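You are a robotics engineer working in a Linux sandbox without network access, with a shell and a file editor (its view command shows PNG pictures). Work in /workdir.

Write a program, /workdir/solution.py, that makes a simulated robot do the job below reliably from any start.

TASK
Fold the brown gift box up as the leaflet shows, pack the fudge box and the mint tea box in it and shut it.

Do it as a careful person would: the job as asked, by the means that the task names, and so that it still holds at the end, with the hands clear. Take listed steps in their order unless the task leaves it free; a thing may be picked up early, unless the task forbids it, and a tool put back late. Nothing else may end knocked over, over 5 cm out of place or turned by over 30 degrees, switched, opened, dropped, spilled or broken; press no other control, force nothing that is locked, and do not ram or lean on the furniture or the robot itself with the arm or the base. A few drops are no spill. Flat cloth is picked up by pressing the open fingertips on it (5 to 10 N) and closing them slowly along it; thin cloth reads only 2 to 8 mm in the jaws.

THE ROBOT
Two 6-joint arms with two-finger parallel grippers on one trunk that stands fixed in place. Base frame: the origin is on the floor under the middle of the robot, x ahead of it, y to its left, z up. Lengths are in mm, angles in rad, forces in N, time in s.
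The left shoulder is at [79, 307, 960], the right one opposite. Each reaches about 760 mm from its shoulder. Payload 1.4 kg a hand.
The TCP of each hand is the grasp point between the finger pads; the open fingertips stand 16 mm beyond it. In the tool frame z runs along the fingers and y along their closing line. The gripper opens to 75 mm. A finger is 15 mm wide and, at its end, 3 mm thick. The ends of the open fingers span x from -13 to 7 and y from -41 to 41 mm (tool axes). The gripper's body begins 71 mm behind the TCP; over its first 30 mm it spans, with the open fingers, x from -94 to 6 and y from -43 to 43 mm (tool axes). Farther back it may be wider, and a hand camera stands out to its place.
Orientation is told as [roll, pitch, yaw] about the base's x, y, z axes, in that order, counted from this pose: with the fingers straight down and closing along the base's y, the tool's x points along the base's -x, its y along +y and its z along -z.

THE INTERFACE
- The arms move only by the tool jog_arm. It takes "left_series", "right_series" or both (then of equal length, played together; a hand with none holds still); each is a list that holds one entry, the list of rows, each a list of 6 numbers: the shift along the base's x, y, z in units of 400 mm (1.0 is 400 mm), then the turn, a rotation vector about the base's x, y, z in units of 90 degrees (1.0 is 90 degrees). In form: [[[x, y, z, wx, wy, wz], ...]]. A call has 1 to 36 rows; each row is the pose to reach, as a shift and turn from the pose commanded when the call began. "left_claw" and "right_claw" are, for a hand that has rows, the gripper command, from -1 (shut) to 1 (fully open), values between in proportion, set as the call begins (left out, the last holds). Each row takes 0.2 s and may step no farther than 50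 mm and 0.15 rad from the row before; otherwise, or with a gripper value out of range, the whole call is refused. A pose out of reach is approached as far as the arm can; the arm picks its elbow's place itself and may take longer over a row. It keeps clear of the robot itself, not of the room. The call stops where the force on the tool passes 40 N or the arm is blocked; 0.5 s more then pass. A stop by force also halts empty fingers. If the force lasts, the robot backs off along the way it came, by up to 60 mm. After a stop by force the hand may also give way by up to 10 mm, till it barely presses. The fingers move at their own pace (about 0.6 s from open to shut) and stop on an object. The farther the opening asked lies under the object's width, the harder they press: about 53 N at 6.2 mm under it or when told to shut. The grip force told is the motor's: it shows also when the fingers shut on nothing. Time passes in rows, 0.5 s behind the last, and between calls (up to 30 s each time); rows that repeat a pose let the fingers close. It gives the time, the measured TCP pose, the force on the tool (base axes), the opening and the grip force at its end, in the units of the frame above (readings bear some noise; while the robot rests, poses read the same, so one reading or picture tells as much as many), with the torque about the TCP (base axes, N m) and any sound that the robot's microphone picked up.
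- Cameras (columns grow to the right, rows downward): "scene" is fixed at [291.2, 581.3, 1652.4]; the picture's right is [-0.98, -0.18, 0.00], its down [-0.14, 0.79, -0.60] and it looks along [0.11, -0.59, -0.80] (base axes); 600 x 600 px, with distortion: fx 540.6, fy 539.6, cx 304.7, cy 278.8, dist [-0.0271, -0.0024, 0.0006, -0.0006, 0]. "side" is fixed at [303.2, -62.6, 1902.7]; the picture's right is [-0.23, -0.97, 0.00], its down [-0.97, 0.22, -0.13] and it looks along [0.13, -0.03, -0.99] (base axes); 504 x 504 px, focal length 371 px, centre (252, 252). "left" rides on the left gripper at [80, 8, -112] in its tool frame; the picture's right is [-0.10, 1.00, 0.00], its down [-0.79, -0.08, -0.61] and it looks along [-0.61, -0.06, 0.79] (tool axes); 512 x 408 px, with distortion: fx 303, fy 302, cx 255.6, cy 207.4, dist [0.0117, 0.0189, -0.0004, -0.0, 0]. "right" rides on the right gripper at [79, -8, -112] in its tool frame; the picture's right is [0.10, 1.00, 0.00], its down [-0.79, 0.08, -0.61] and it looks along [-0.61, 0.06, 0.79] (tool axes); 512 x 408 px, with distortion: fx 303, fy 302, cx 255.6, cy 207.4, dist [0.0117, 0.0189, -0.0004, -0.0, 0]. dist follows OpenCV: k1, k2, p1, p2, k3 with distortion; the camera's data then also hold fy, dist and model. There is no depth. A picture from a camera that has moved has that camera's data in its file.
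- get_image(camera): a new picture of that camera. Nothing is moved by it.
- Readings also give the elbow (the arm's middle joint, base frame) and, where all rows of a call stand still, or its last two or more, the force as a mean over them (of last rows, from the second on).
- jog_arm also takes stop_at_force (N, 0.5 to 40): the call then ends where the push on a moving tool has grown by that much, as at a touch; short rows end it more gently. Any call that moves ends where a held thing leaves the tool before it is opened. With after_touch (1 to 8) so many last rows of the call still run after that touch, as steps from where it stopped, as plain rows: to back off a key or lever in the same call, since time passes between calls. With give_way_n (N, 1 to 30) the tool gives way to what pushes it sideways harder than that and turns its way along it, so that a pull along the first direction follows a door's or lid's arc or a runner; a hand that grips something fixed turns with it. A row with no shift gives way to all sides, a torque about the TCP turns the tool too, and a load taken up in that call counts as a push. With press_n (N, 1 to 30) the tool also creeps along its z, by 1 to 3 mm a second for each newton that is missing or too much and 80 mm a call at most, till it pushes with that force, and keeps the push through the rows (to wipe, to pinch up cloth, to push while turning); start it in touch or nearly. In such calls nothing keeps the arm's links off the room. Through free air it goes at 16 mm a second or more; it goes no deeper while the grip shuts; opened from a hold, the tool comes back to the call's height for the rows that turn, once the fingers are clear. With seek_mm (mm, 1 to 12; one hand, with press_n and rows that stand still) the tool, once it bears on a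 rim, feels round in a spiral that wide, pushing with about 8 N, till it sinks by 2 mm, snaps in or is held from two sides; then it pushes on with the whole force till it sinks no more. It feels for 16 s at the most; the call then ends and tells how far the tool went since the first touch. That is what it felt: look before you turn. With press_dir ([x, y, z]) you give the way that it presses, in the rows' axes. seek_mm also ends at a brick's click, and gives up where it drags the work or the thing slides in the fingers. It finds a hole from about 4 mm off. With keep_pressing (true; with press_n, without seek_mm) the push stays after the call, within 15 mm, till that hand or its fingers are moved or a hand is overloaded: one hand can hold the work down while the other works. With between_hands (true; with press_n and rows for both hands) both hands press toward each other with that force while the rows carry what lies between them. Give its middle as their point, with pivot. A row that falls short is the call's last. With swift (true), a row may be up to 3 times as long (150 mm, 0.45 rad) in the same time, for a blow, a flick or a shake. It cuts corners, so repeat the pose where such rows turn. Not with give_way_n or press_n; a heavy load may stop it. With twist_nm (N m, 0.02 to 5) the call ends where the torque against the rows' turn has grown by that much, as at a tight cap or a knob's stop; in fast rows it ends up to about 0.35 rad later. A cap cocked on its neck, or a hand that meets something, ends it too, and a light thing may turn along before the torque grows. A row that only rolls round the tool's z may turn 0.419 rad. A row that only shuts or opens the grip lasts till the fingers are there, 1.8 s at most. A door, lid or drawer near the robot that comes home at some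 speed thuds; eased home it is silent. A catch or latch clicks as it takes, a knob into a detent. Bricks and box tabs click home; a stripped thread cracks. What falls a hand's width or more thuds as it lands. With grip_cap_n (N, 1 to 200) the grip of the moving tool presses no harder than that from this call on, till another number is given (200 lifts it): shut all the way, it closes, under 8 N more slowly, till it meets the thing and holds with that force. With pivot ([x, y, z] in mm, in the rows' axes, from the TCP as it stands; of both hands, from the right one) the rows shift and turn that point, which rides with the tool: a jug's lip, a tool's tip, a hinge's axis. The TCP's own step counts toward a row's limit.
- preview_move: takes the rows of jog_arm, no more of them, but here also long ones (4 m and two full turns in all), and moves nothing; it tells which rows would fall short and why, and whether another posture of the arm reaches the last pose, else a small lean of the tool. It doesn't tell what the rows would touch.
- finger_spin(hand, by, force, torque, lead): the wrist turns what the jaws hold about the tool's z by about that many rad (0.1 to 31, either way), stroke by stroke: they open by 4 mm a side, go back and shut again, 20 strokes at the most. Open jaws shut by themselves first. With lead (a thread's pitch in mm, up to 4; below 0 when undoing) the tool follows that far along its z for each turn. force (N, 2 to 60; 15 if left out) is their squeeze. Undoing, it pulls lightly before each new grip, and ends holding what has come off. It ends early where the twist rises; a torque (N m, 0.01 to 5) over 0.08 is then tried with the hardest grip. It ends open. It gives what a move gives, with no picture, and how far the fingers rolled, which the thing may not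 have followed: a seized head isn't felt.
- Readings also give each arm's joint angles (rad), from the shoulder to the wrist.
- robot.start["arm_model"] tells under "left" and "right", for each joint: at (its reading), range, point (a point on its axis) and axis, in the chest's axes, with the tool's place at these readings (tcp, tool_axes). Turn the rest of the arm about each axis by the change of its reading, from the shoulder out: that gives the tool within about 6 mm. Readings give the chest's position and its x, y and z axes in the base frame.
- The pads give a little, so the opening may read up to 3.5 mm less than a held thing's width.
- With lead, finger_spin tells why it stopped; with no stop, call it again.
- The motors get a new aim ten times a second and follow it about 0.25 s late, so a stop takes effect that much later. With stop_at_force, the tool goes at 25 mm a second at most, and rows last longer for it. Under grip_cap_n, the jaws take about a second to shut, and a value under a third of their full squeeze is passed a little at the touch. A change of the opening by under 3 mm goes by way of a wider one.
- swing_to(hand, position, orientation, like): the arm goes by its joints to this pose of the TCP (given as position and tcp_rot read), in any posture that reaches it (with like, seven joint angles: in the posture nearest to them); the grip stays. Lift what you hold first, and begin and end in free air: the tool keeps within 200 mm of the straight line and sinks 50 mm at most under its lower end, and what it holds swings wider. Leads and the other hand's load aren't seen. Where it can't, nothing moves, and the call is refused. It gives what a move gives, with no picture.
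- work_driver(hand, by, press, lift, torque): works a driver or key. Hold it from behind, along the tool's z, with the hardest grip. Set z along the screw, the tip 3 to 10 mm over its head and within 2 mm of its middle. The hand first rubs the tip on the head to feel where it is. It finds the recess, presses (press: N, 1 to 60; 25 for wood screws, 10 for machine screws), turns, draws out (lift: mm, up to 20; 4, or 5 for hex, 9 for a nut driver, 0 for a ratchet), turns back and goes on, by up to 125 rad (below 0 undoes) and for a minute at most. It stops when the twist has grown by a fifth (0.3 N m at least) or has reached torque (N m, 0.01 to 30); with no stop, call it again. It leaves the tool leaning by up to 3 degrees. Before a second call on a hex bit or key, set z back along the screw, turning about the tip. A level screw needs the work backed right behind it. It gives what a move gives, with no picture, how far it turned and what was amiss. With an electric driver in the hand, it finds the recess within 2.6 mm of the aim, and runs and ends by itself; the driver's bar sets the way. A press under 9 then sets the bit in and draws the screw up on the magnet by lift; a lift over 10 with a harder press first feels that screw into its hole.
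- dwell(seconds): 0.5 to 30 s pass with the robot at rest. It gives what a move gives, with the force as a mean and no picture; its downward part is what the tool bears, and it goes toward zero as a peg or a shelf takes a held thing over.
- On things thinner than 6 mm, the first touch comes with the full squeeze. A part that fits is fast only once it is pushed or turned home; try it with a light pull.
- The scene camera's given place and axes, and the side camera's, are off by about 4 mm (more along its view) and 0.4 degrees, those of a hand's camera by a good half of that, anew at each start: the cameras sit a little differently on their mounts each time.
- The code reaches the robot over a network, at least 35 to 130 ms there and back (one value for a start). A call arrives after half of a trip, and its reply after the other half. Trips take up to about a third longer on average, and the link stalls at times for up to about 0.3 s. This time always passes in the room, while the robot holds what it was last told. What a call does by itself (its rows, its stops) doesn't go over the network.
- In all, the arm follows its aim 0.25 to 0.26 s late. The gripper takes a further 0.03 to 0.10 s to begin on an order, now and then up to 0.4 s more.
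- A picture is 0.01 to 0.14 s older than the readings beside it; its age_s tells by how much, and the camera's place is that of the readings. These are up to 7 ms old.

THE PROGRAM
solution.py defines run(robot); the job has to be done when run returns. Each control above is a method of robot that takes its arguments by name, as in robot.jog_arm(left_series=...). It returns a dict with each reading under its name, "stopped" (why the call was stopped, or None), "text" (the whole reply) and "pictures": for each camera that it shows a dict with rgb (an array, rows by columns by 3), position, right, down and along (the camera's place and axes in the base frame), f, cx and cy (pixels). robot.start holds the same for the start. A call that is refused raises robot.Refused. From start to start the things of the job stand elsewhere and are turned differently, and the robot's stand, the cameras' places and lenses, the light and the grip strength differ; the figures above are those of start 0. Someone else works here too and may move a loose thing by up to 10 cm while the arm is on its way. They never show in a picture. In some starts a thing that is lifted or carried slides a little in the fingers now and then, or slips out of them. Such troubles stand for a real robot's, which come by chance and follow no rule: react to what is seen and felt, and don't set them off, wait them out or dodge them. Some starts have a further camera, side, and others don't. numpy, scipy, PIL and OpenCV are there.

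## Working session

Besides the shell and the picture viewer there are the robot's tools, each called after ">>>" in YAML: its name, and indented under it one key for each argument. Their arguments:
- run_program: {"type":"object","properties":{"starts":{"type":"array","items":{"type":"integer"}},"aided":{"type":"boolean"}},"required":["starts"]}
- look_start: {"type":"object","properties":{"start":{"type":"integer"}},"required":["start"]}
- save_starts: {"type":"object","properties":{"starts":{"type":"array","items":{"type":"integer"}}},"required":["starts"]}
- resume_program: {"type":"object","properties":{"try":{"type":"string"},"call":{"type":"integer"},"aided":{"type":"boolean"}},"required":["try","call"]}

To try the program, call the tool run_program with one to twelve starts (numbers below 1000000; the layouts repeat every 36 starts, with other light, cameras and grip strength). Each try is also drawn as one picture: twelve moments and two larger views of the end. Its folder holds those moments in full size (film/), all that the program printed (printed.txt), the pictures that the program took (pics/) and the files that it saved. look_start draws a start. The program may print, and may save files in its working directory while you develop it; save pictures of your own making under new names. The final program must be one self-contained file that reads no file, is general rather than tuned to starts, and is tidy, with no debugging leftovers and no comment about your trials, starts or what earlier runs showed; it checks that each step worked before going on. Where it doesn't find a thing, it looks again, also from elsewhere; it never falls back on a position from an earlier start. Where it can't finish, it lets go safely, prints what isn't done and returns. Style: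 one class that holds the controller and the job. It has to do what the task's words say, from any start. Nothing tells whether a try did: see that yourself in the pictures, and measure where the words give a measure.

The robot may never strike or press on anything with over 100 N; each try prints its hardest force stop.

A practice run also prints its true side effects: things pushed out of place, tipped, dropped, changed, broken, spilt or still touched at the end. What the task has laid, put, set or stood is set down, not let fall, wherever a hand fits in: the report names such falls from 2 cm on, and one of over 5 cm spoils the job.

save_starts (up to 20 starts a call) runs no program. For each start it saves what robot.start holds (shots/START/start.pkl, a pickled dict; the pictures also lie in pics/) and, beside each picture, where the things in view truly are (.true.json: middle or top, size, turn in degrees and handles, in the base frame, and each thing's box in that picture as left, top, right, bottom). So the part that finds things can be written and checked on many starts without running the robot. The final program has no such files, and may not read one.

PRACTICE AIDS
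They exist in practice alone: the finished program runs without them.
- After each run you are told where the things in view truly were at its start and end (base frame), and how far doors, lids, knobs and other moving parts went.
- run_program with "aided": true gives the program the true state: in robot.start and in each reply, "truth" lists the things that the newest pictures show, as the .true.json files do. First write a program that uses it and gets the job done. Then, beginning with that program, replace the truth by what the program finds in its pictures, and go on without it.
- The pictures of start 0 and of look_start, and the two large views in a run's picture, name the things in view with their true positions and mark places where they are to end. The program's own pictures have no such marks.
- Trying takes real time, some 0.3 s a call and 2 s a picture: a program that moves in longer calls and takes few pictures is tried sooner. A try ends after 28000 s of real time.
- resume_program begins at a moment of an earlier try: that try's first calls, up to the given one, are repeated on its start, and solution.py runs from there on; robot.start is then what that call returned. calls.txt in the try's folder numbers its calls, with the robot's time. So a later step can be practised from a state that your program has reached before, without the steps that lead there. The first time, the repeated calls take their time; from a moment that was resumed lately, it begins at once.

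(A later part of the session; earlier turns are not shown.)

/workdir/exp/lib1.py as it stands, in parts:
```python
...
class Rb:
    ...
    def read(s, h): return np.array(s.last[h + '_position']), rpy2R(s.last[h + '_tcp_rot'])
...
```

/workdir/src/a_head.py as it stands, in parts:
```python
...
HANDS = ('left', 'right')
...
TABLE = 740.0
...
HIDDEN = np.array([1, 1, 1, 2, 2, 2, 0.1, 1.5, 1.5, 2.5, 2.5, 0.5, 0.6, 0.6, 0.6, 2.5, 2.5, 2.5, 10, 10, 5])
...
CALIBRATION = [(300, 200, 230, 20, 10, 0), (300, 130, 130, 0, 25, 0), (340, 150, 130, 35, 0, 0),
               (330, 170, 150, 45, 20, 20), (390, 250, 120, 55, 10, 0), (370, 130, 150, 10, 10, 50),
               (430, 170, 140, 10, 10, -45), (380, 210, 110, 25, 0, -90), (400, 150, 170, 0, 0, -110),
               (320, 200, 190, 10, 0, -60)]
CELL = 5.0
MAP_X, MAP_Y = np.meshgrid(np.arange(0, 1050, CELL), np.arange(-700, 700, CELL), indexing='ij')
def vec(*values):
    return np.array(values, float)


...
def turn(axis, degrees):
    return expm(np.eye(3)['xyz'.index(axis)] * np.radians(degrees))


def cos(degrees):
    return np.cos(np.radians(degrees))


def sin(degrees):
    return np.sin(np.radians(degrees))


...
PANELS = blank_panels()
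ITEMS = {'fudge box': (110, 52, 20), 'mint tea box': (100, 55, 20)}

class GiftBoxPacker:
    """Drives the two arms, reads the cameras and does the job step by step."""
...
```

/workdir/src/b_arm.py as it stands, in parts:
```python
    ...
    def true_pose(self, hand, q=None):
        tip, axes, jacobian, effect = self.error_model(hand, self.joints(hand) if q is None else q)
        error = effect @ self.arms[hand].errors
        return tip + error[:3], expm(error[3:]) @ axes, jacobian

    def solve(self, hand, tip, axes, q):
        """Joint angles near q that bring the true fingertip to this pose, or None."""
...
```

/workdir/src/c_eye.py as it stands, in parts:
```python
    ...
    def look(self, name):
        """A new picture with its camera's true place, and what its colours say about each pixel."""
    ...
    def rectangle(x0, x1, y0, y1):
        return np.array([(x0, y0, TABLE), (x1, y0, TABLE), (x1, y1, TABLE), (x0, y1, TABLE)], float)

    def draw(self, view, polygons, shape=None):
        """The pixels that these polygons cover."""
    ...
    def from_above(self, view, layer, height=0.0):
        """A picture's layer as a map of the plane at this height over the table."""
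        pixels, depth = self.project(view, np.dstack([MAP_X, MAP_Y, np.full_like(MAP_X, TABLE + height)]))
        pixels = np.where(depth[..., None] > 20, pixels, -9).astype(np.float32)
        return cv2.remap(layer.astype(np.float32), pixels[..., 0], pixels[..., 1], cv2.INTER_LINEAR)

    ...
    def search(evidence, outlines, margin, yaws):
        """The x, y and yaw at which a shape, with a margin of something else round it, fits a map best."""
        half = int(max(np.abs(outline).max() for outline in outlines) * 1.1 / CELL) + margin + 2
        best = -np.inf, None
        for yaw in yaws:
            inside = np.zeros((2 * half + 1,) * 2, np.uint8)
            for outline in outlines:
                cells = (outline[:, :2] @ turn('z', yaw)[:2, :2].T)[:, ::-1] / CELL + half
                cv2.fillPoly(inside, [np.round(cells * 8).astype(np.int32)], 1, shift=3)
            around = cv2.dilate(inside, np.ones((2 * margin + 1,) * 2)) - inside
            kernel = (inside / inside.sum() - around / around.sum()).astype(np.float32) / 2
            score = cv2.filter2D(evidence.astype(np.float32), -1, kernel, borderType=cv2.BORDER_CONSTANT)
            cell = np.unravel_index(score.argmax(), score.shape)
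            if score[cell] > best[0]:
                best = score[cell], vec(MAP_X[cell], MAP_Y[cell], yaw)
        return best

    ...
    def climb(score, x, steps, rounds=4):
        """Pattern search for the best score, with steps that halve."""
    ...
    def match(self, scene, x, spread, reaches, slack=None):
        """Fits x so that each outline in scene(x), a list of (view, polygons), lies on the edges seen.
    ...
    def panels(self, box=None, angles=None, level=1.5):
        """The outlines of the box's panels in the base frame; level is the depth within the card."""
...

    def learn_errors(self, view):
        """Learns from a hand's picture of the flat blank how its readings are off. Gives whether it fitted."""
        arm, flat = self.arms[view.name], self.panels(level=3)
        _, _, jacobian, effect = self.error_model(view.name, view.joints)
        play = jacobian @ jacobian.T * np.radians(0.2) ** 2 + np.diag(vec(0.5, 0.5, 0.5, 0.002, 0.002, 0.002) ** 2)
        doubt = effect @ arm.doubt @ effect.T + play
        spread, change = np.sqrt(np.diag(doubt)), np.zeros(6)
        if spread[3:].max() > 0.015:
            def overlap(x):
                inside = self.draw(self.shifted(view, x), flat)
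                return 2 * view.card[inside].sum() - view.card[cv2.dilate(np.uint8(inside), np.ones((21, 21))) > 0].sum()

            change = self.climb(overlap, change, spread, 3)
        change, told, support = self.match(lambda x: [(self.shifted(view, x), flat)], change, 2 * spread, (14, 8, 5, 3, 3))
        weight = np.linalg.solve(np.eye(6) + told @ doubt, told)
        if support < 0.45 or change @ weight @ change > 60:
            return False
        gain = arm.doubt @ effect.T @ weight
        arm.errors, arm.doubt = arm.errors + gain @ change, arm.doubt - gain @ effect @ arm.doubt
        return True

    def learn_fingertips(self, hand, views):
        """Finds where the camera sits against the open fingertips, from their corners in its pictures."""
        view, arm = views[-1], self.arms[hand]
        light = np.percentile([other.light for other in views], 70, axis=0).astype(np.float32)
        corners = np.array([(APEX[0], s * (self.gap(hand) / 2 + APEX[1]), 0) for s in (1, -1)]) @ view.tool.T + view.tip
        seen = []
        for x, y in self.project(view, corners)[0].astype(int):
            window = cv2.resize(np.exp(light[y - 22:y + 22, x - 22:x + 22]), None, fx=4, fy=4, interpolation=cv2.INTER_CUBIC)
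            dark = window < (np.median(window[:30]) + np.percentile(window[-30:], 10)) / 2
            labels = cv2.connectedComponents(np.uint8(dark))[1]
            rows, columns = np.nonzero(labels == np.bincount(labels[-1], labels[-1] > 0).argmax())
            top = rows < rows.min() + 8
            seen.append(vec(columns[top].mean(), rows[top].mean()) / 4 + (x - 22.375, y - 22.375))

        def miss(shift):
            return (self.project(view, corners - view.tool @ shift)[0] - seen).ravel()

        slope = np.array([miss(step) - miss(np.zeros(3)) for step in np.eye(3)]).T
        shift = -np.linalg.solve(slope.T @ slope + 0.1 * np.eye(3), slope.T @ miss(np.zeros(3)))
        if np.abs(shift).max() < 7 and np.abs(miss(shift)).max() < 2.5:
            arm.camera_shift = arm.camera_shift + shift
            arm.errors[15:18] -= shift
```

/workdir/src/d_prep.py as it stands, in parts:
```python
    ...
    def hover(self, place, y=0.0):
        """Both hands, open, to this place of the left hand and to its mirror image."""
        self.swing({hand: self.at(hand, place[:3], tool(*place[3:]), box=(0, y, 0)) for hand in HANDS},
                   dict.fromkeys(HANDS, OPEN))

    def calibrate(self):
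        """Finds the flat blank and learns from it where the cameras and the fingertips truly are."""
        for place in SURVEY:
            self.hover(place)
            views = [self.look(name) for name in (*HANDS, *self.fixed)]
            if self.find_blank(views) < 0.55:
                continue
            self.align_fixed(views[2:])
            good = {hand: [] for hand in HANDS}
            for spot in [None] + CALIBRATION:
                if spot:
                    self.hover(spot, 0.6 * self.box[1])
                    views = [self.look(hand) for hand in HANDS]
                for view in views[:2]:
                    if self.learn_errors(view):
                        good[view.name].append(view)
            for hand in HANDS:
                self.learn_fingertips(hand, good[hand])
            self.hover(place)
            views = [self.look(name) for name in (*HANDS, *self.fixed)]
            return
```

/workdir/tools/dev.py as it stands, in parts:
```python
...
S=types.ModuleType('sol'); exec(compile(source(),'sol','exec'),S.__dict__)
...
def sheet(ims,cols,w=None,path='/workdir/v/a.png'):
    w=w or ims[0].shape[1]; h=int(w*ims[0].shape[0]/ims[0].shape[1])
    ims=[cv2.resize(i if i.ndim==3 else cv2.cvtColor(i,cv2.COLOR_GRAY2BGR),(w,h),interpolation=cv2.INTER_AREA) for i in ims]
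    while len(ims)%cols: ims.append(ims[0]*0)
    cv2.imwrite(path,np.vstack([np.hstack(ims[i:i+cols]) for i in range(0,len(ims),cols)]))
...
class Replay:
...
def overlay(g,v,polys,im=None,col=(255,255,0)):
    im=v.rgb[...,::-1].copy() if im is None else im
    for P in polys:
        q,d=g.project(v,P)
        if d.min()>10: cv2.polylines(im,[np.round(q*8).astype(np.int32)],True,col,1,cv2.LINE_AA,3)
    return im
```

View /workdir/v/a.png

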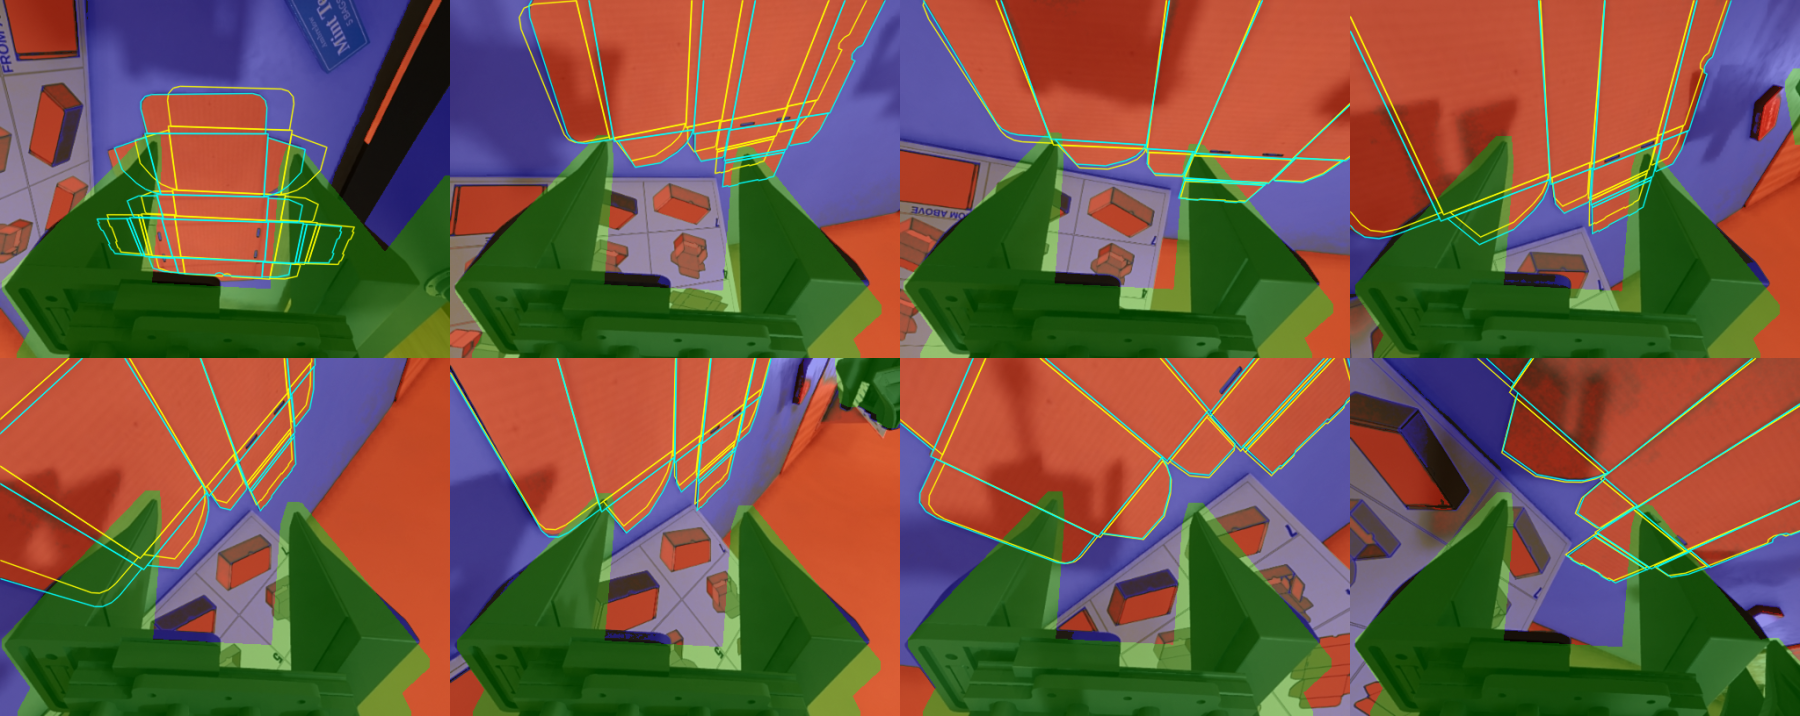

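```bash
cd /workdir/src; python3 - <<'E'
s=open('c_eye.py').read()
a=s.index("        weight = np.linalg.solve(np.eye(6) + told @ doubt, told)"); b=s.index("    def learn_fingertips")
s=s[:a]+"""        if support < 0.6:
            return False
        sightings.append((effect, effect @ arm.errors + change, np.linalg.solve(np.eye(6) + told @ play, told)))
        trust = np.ones(len(sightings))
        for _ in range(8):
            arm.doubt = np.linalg.inv(np.diag(HIDDEN ** -2.0) + sum(
                share * effect.T @ weight @ effect for share, (effect, _, weight) in zip(trust, sightings)))
            arm.errors = arm.doubt @ sum(
                share * effect.T @ weight @ seen for share, (effect, seen, weight) in zip(trust, sightings))
            trust = [1 / (1 + (seen - effect @ arm.errors) @ weight @ (seen - effect @ arm.errors) / 15)
                     for effect, seen, weight in sightings]
        return trust[-1] > 0.3

"""+s[b:]
s=s.replace("def learn_errors(self, view):","def learn_errors(self, view, sightings):")
open('c_eye.py','w').write(s)
s=open('d_prep.py').read()
a=s.index("            good = {hand"); b=s.index("            self.hover(place)\n            views = [self.look(name) for name in (*HANDS, *self.fixed)]\n            return")
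s=s[:a]+"""            good, sightings = {hand: [] for hand in HANDS}, {hand: [] for hand in HANDS}
            for spot in CALIBRATION:
                self.hover(spot, 0.6 * self.box[1])
                for view in map(self.look, HANDS):
                    if self.learn_errors(view, sightings[view.name]):
                        good[view.name].append(view)
            for hand in HANDS:
                self.learn_fingertips(hand, good[hand])
"""+s[b:]
open('d_prep.py','w').write(s)
E
cd ../tools; cat > t3.py <<'E'
from dev import *
ims=[]
for run in ('011_start3','011_start5','011_start14','011_start28'):
    r=Replay(run); g=S.GiftBoxPacker(r); le=g.learn_errors; res={h:[] for h in S.HANDS}; V=[]
    def learn(v,si):
        e0=g.true_pose(v.name); ok=le(v,si); e1=g.true_pose(v.name); res[v.name].append(f'{np.linalg.norm(e1[0]-e0[0]):.1f}' if ok else 'X'); return ok
    g.learn_errors=learn; lk=g.look
    g.look=lambda n:(V.append(lk(n)),V[-1])[1]
    g.calibrate()
    for h in S.HANDS: print(run,h,' '.join(res[h]),g.arms[h].camera_shift)
    for v in [V[-2],V[-1],V[-3],V[9],V[17]]:
        m=g.from_above(v,v.clear); L=g.from_above(v,v.light); W=g.from_above(v,v.warm)
        im=np.dstack([128+L*300-W*150,128+L*300,128+L*300+W*150])*m[...,None]; ims.append(im.clip(0,255).astype(np.uint8)[::-1,::-1])
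sheet(ims,5,360)
E
python3 t3.py
```

```text
011_start3 left 13.9 0.5 2.1 0.4 1.0 0.7 1.4 0.5 0.8 0.2 [ 0.7 -2.1 -2.4]
011_start3 right 13.7 4.6 1.2 1.4 1.2 0.8 1.6 0.9 0.8 0.1 [ 0.3  1.4 -0.2]
011_start5 left 10.7 4.0 1.0 1.4 1.9 1.4 0.8 0.9 1.6 0.3 [ 2.8  0.5 -3.3]
011_start5 right 16.8 1.2 1.9 1.7 0.4 1.1 0.2 1.3 0.9 0.1 [ 2.4 -3.7 -4. ]
011_start14 left 8.2 6.0 1.7 1.5 1.1 0.2 0.5 1.3 0.4 0.1 [ 1.5  3.6 -2. ]
011_start14 right 6.5 2.9 1.4 1.0 0.7 0.8 0.9 1.0 0.6 0.2 [ 0.4  1.7 -3.4]
011_start28 left 9.4 5.0 0.8 1.7 0.7 1.2 0.8 1.1 0.6 0.4 [ 4.8  0.4 -3.9]
011_start28 right 15.9 3.4 3.8 5.9 2.1 2.7 0.3 1.0 0.6 0.4 [-1.5 -1.3  0.3]
```

View /workdir/v/a.png

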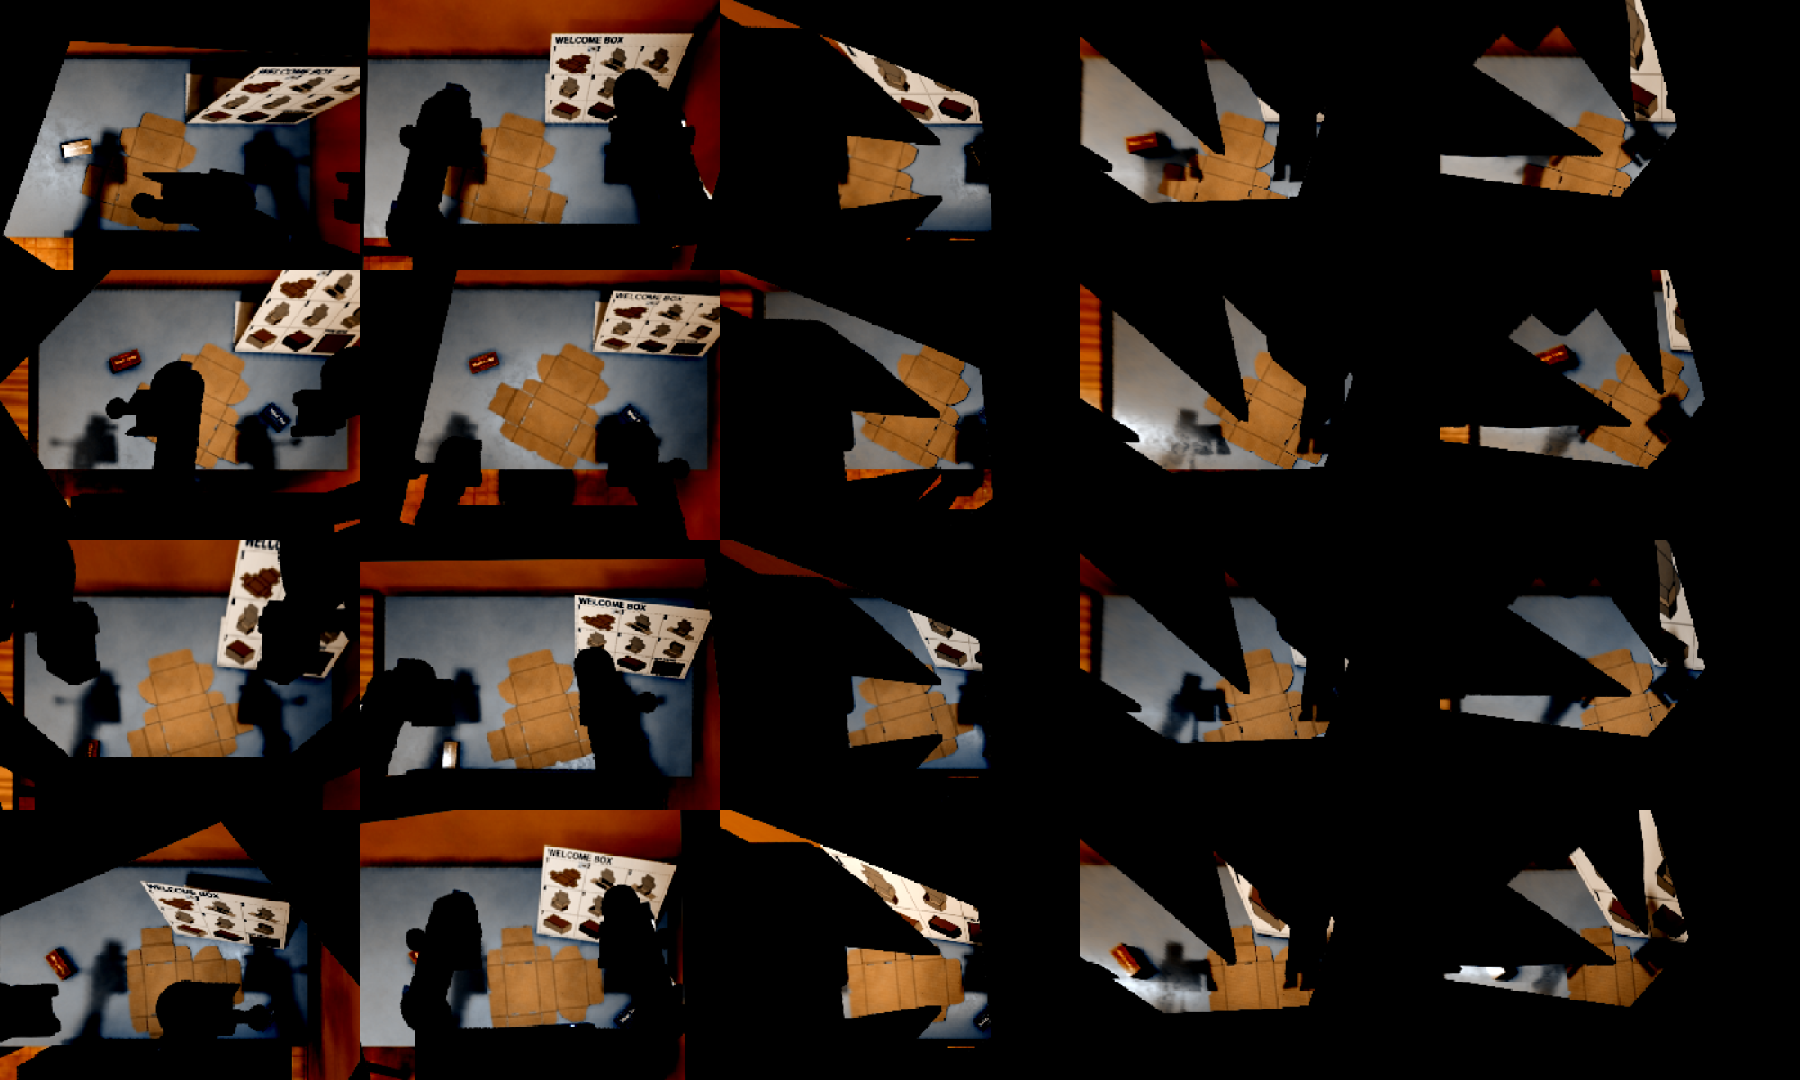

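```bash
cd /workdir/src; cat >> c_eye.py <<'E'
    def map_room(self, views):
        """Finds the table's edges, and the left front corner and the turn of the leaflet that stands on it."""
        seen = [self.from_above(view, view.clear) > 0.99 for view in views]
        grey = sum(self.from_above(view, (view.card < -0.3) * 2.0 - 1) * mask for view, mask in zip(views, seen))
        grey = np.clip(grey / np.maximum(sum(seen), 1), -0.6, 0.6) - 0.05
        grey[self.footprint(self.panels(), 10)] = 0.5

        def best_run(profile):
            total = np.r_[0, np.cumsum(profile)]
            return np.unravel_index(np.triu(total[None] - total[:, None]).argmax(), (len(total),) * 2)

        front, back = best_run(grey[:, np.abs(MAP_Y[0]) < 350].sum(1))
        right, left = best_run(grey[front:front + int(350 / CELL)].sum(0))
        self.table = MAP_X[front, 0], MAP_X[back - 1, 0], MAP_Y[0, right], MAP_Y[0, left - 1]

        rises, counts = np.zeros_like(MAP_X), np.zeros_like(MAP_X)
        for view in views:
            paper = self.from_above(view, view.light + 0.5 * view.warm)
            usable = self.from_above(view, view.clear & (view.card < 0.7)) > 0.99
            usable = usable[:-3] & usable[3:]
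            rises[1:-2] += (np.clip(paper[3:] - paper[:-3], 0, 0.35) - 0.12) * usable
            counts[1:-2] += usable
        rises = np.where(MAP_X > self.table[0] + 250, rises / (counts + 0.5), -0.1)
        rises[self.footprint(self.panels(), 0)] = -0.1
        strip = np.array([(-4, LEAFLET[0] / 2), (4, LEAFLET[0] / 2), (4, -LEAFLET[0] / 2), (-4, -LEAFLET[0] / 2)])
        _, (x, y, yaw) = self.search(rises, [strip], 0, np.arange(-35, 35, 1.5))
        self.leaflet = vec(x - sin(yaw) * LEAFLET[0] / 2, y + cos(yaw) * LEAFLET[0] / 2, yaw)

    @staticmethod
    def footprint(polygons, margin):
        """The map's cells under these polygons or within the margin of them."""
        mask = np.zeros(MAP_X.shape, np.uint8)
        for polygon in polygons:
            cells = (polygon[:, 1::-1] - (MAP_Y[0, 0], MAP_X[0, 0])) / CELL
            cv2.fillPoly(mask, [np.round(cells * 8).astype(np.int32)], 1, shift=3)
        return cv2.distanceTransform(1 - mask, cv2.DIST_L2, 3) * CELL <= margin

    def leaflet_faces(self):
        """The leaflet's foot and its leaning board."""
        width, depth, height = LEAFLET
        foot = np.array([(0, 0, 0), (depth, 0, 0), (depth, -width, 0), (0, -width, 0)])
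        board = np.array([(0, 0, 0), (0.45 * height, 0, height), (0.45 * height, -width, height), (0, -width, 0)])
        return [face @ turn('z', self.leaflet[2]).T + (*self.leaflet[:2], TABLE) for face in (foot, board)]

    def look_at_table(self, names=None):
        """Pictures in which only what has the bare table behind it counts."""
        views = [self.look(name) for name in names or (*HANDS, *self.fixed)]
        for view in views:
            size = np.ones((13, 13) if view.name in HANDS else (5, 5))
            bare = self.draw(view, [self.rectangle(*self.table)]) & ~self.draw(view, self.leaflet_faces())
            view.clear &= cv2.erode(np.uint8(bare), size) > 0
            view.card = view.card * view.clear * (view.tint > -0.45)
        return views

    def measure(self, *hinges, views=None):
        """Measures where the box stands and the angles of these hinges. Gives the share of its outline found."""
        views = views or self.look_at_table()

        def outlines(x):
            return self.panels(x[:3], dict(zip(hinges, x[3:])))

        def overlap(x):
            polygons = outlines(x)
            return sum(view.card[self.draw(view, polygons)].sum() / (3 if view.name in HANDS else 1) for view in views)

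        x = np.r_[self.box, [self.angles[name] for name in hinges]]
        x = self.climb(overlap, x, np.r_[16, 16, 4, [16] * len(hinges)], 3)
        x, _, support = self.match(lambda x: [(view, polygons) for polygons in [outlines(x)] for view in views], x,
                                   np.r_[5, 5, 2, [6] * len(hinges)], (5, 3, 3),
                                   [2.0 if view.name in HANDS else 0.4 for view in views])
        self.box = x[:3]
        self.angles.update(zip(hinges, x[3:]))
        return support

E
python3 - <<'E'
s=open('c_eye.py').read()
s=s.replace("kernel = (inside / inside.sum() - around / around.sum()).astype(np.float32) / 2","kernel = (inside / inside.sum() - around / max(around.sum(), 1)).astype(np.float32) / 2")
open('c_eye.py','w').write(s)
s=open('a_head.py').read()
s=s.replace("ITEMS = {","LEAFLET = (420, 193, 265)\nITEMS = {")
open('a_head.py','w').write(s)
s=open('d_prep.py').read()
s=s.replace("""            views = [self.look(name) for name in (*HANDS, *self.fixed)]
            return
""","""            views = [self.look(name) for name in (*HANDS, *self.fixed)]
            self.map_room(views + good['left'][2:] + good['right'][2:])
            return
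""")
open('d_prep.py','w').write(s)
E
cd ../tools; cat > t3.py <<'E'
from dev import *
ims=[]
for run in sys.argv[1:]:
    r=Replay(run); g=S.GiftBoxPacker(r); V=[]; lk=g.look
    def look(n): v=lk(n); v.rgb=r.rgb[n]; V.append(v); return v
    g.look=look; g.calibrate(); print(run,g.table,g.leaflet,g.box)
    for v in V[-2:]:
        R=g.rectangle(*g.table); ims.append(overlay(g,v,[np.linspace(R,np.roll(R,-1,0),20,False,axis=1).reshape(-1,3)]+g.leaflet_faces()+g.panels()))
sheet(ims,4,450)
E
python3 t3.py 011_start3 011_start5 011_start14 011_start28
```

```text
011_start3 (np.float64(150.0), np.float64(820.0), np.float64(-510.0), np.float64(695.0)) [566.3 -30.    1. ] [288.8 138.5 -15.4]
011_start5 (np.float64(275.0), np.float64(970.0), np.float64(-655.0), np.float64(545.0)) [ 732.8 -215.4   -3.5] [450.5 -38.7 -27.1]
011_start14 (np.float64(160.0), np.float64(830.0), np.float64(-595.0), np.float64(645.0)) [ 558.8 -146.3   -6.5] [302.9 -40.5  15.2]
011_start28 (np.float64(155.0), np.float64(825.0), np.float64(-500.0), np.float64(695.0)) [558.8 -16.3  -6.5] [352.4  68.4 -84.7]
```

View /workdir/v/a.png

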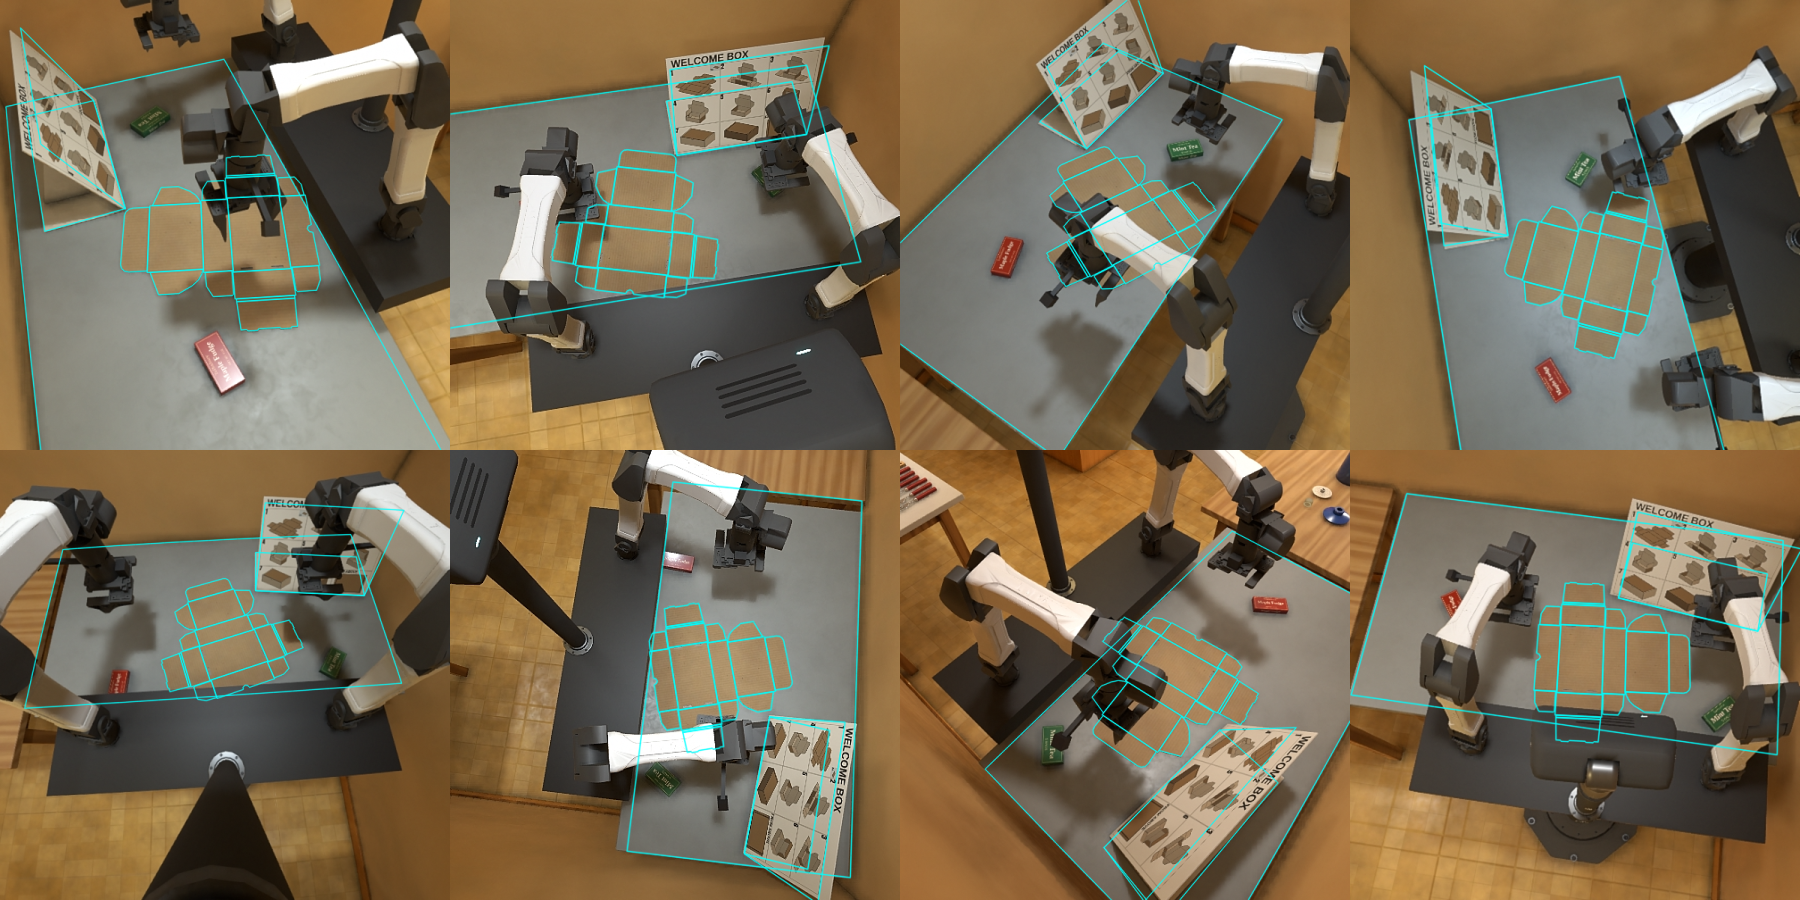

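```bash
cd /workdir && ls && wc -l src/*.py tools/*.py exp/*.py
```

```text
exp
pics
runs
shots
solution.py
src
start0
tools
v
  134 src/a_head.py
  152 src/b_arm.py
  360 src/c_eye.py
   28 src/d_prep.py
   26 tools/apex.py
   10 tools/build.py
   28 tools/col.py
   11 tools/col2.py
   21 tools/common.py
   60 tools/dev.py
   47 tools/devtail.py
   66 tools/fitflat.py
   29 tools/hid.py
   29 tools/jid.py
   25 tools/model.py
   12 tools/ov.py
   29 tools/rect.py
   13 tools/sheet.py
   21 tools/stiff.py
   12 tools/summ.py
   10 tools/t1.py
   13 tools/t2.py
    9 tools/t3.py
   11 tools/tops.py
   12 tools/tops2.py
   16 tools/wr.py
   10 exp/c1.py
   21 exp/e1.py
   20 exp/e2.py
   22 exp/e3.py
   25 exp/e4.py
   28 exp/e5.py
  115 exp/lib0.py
  147 exp/lib1.py
 1572 total
```

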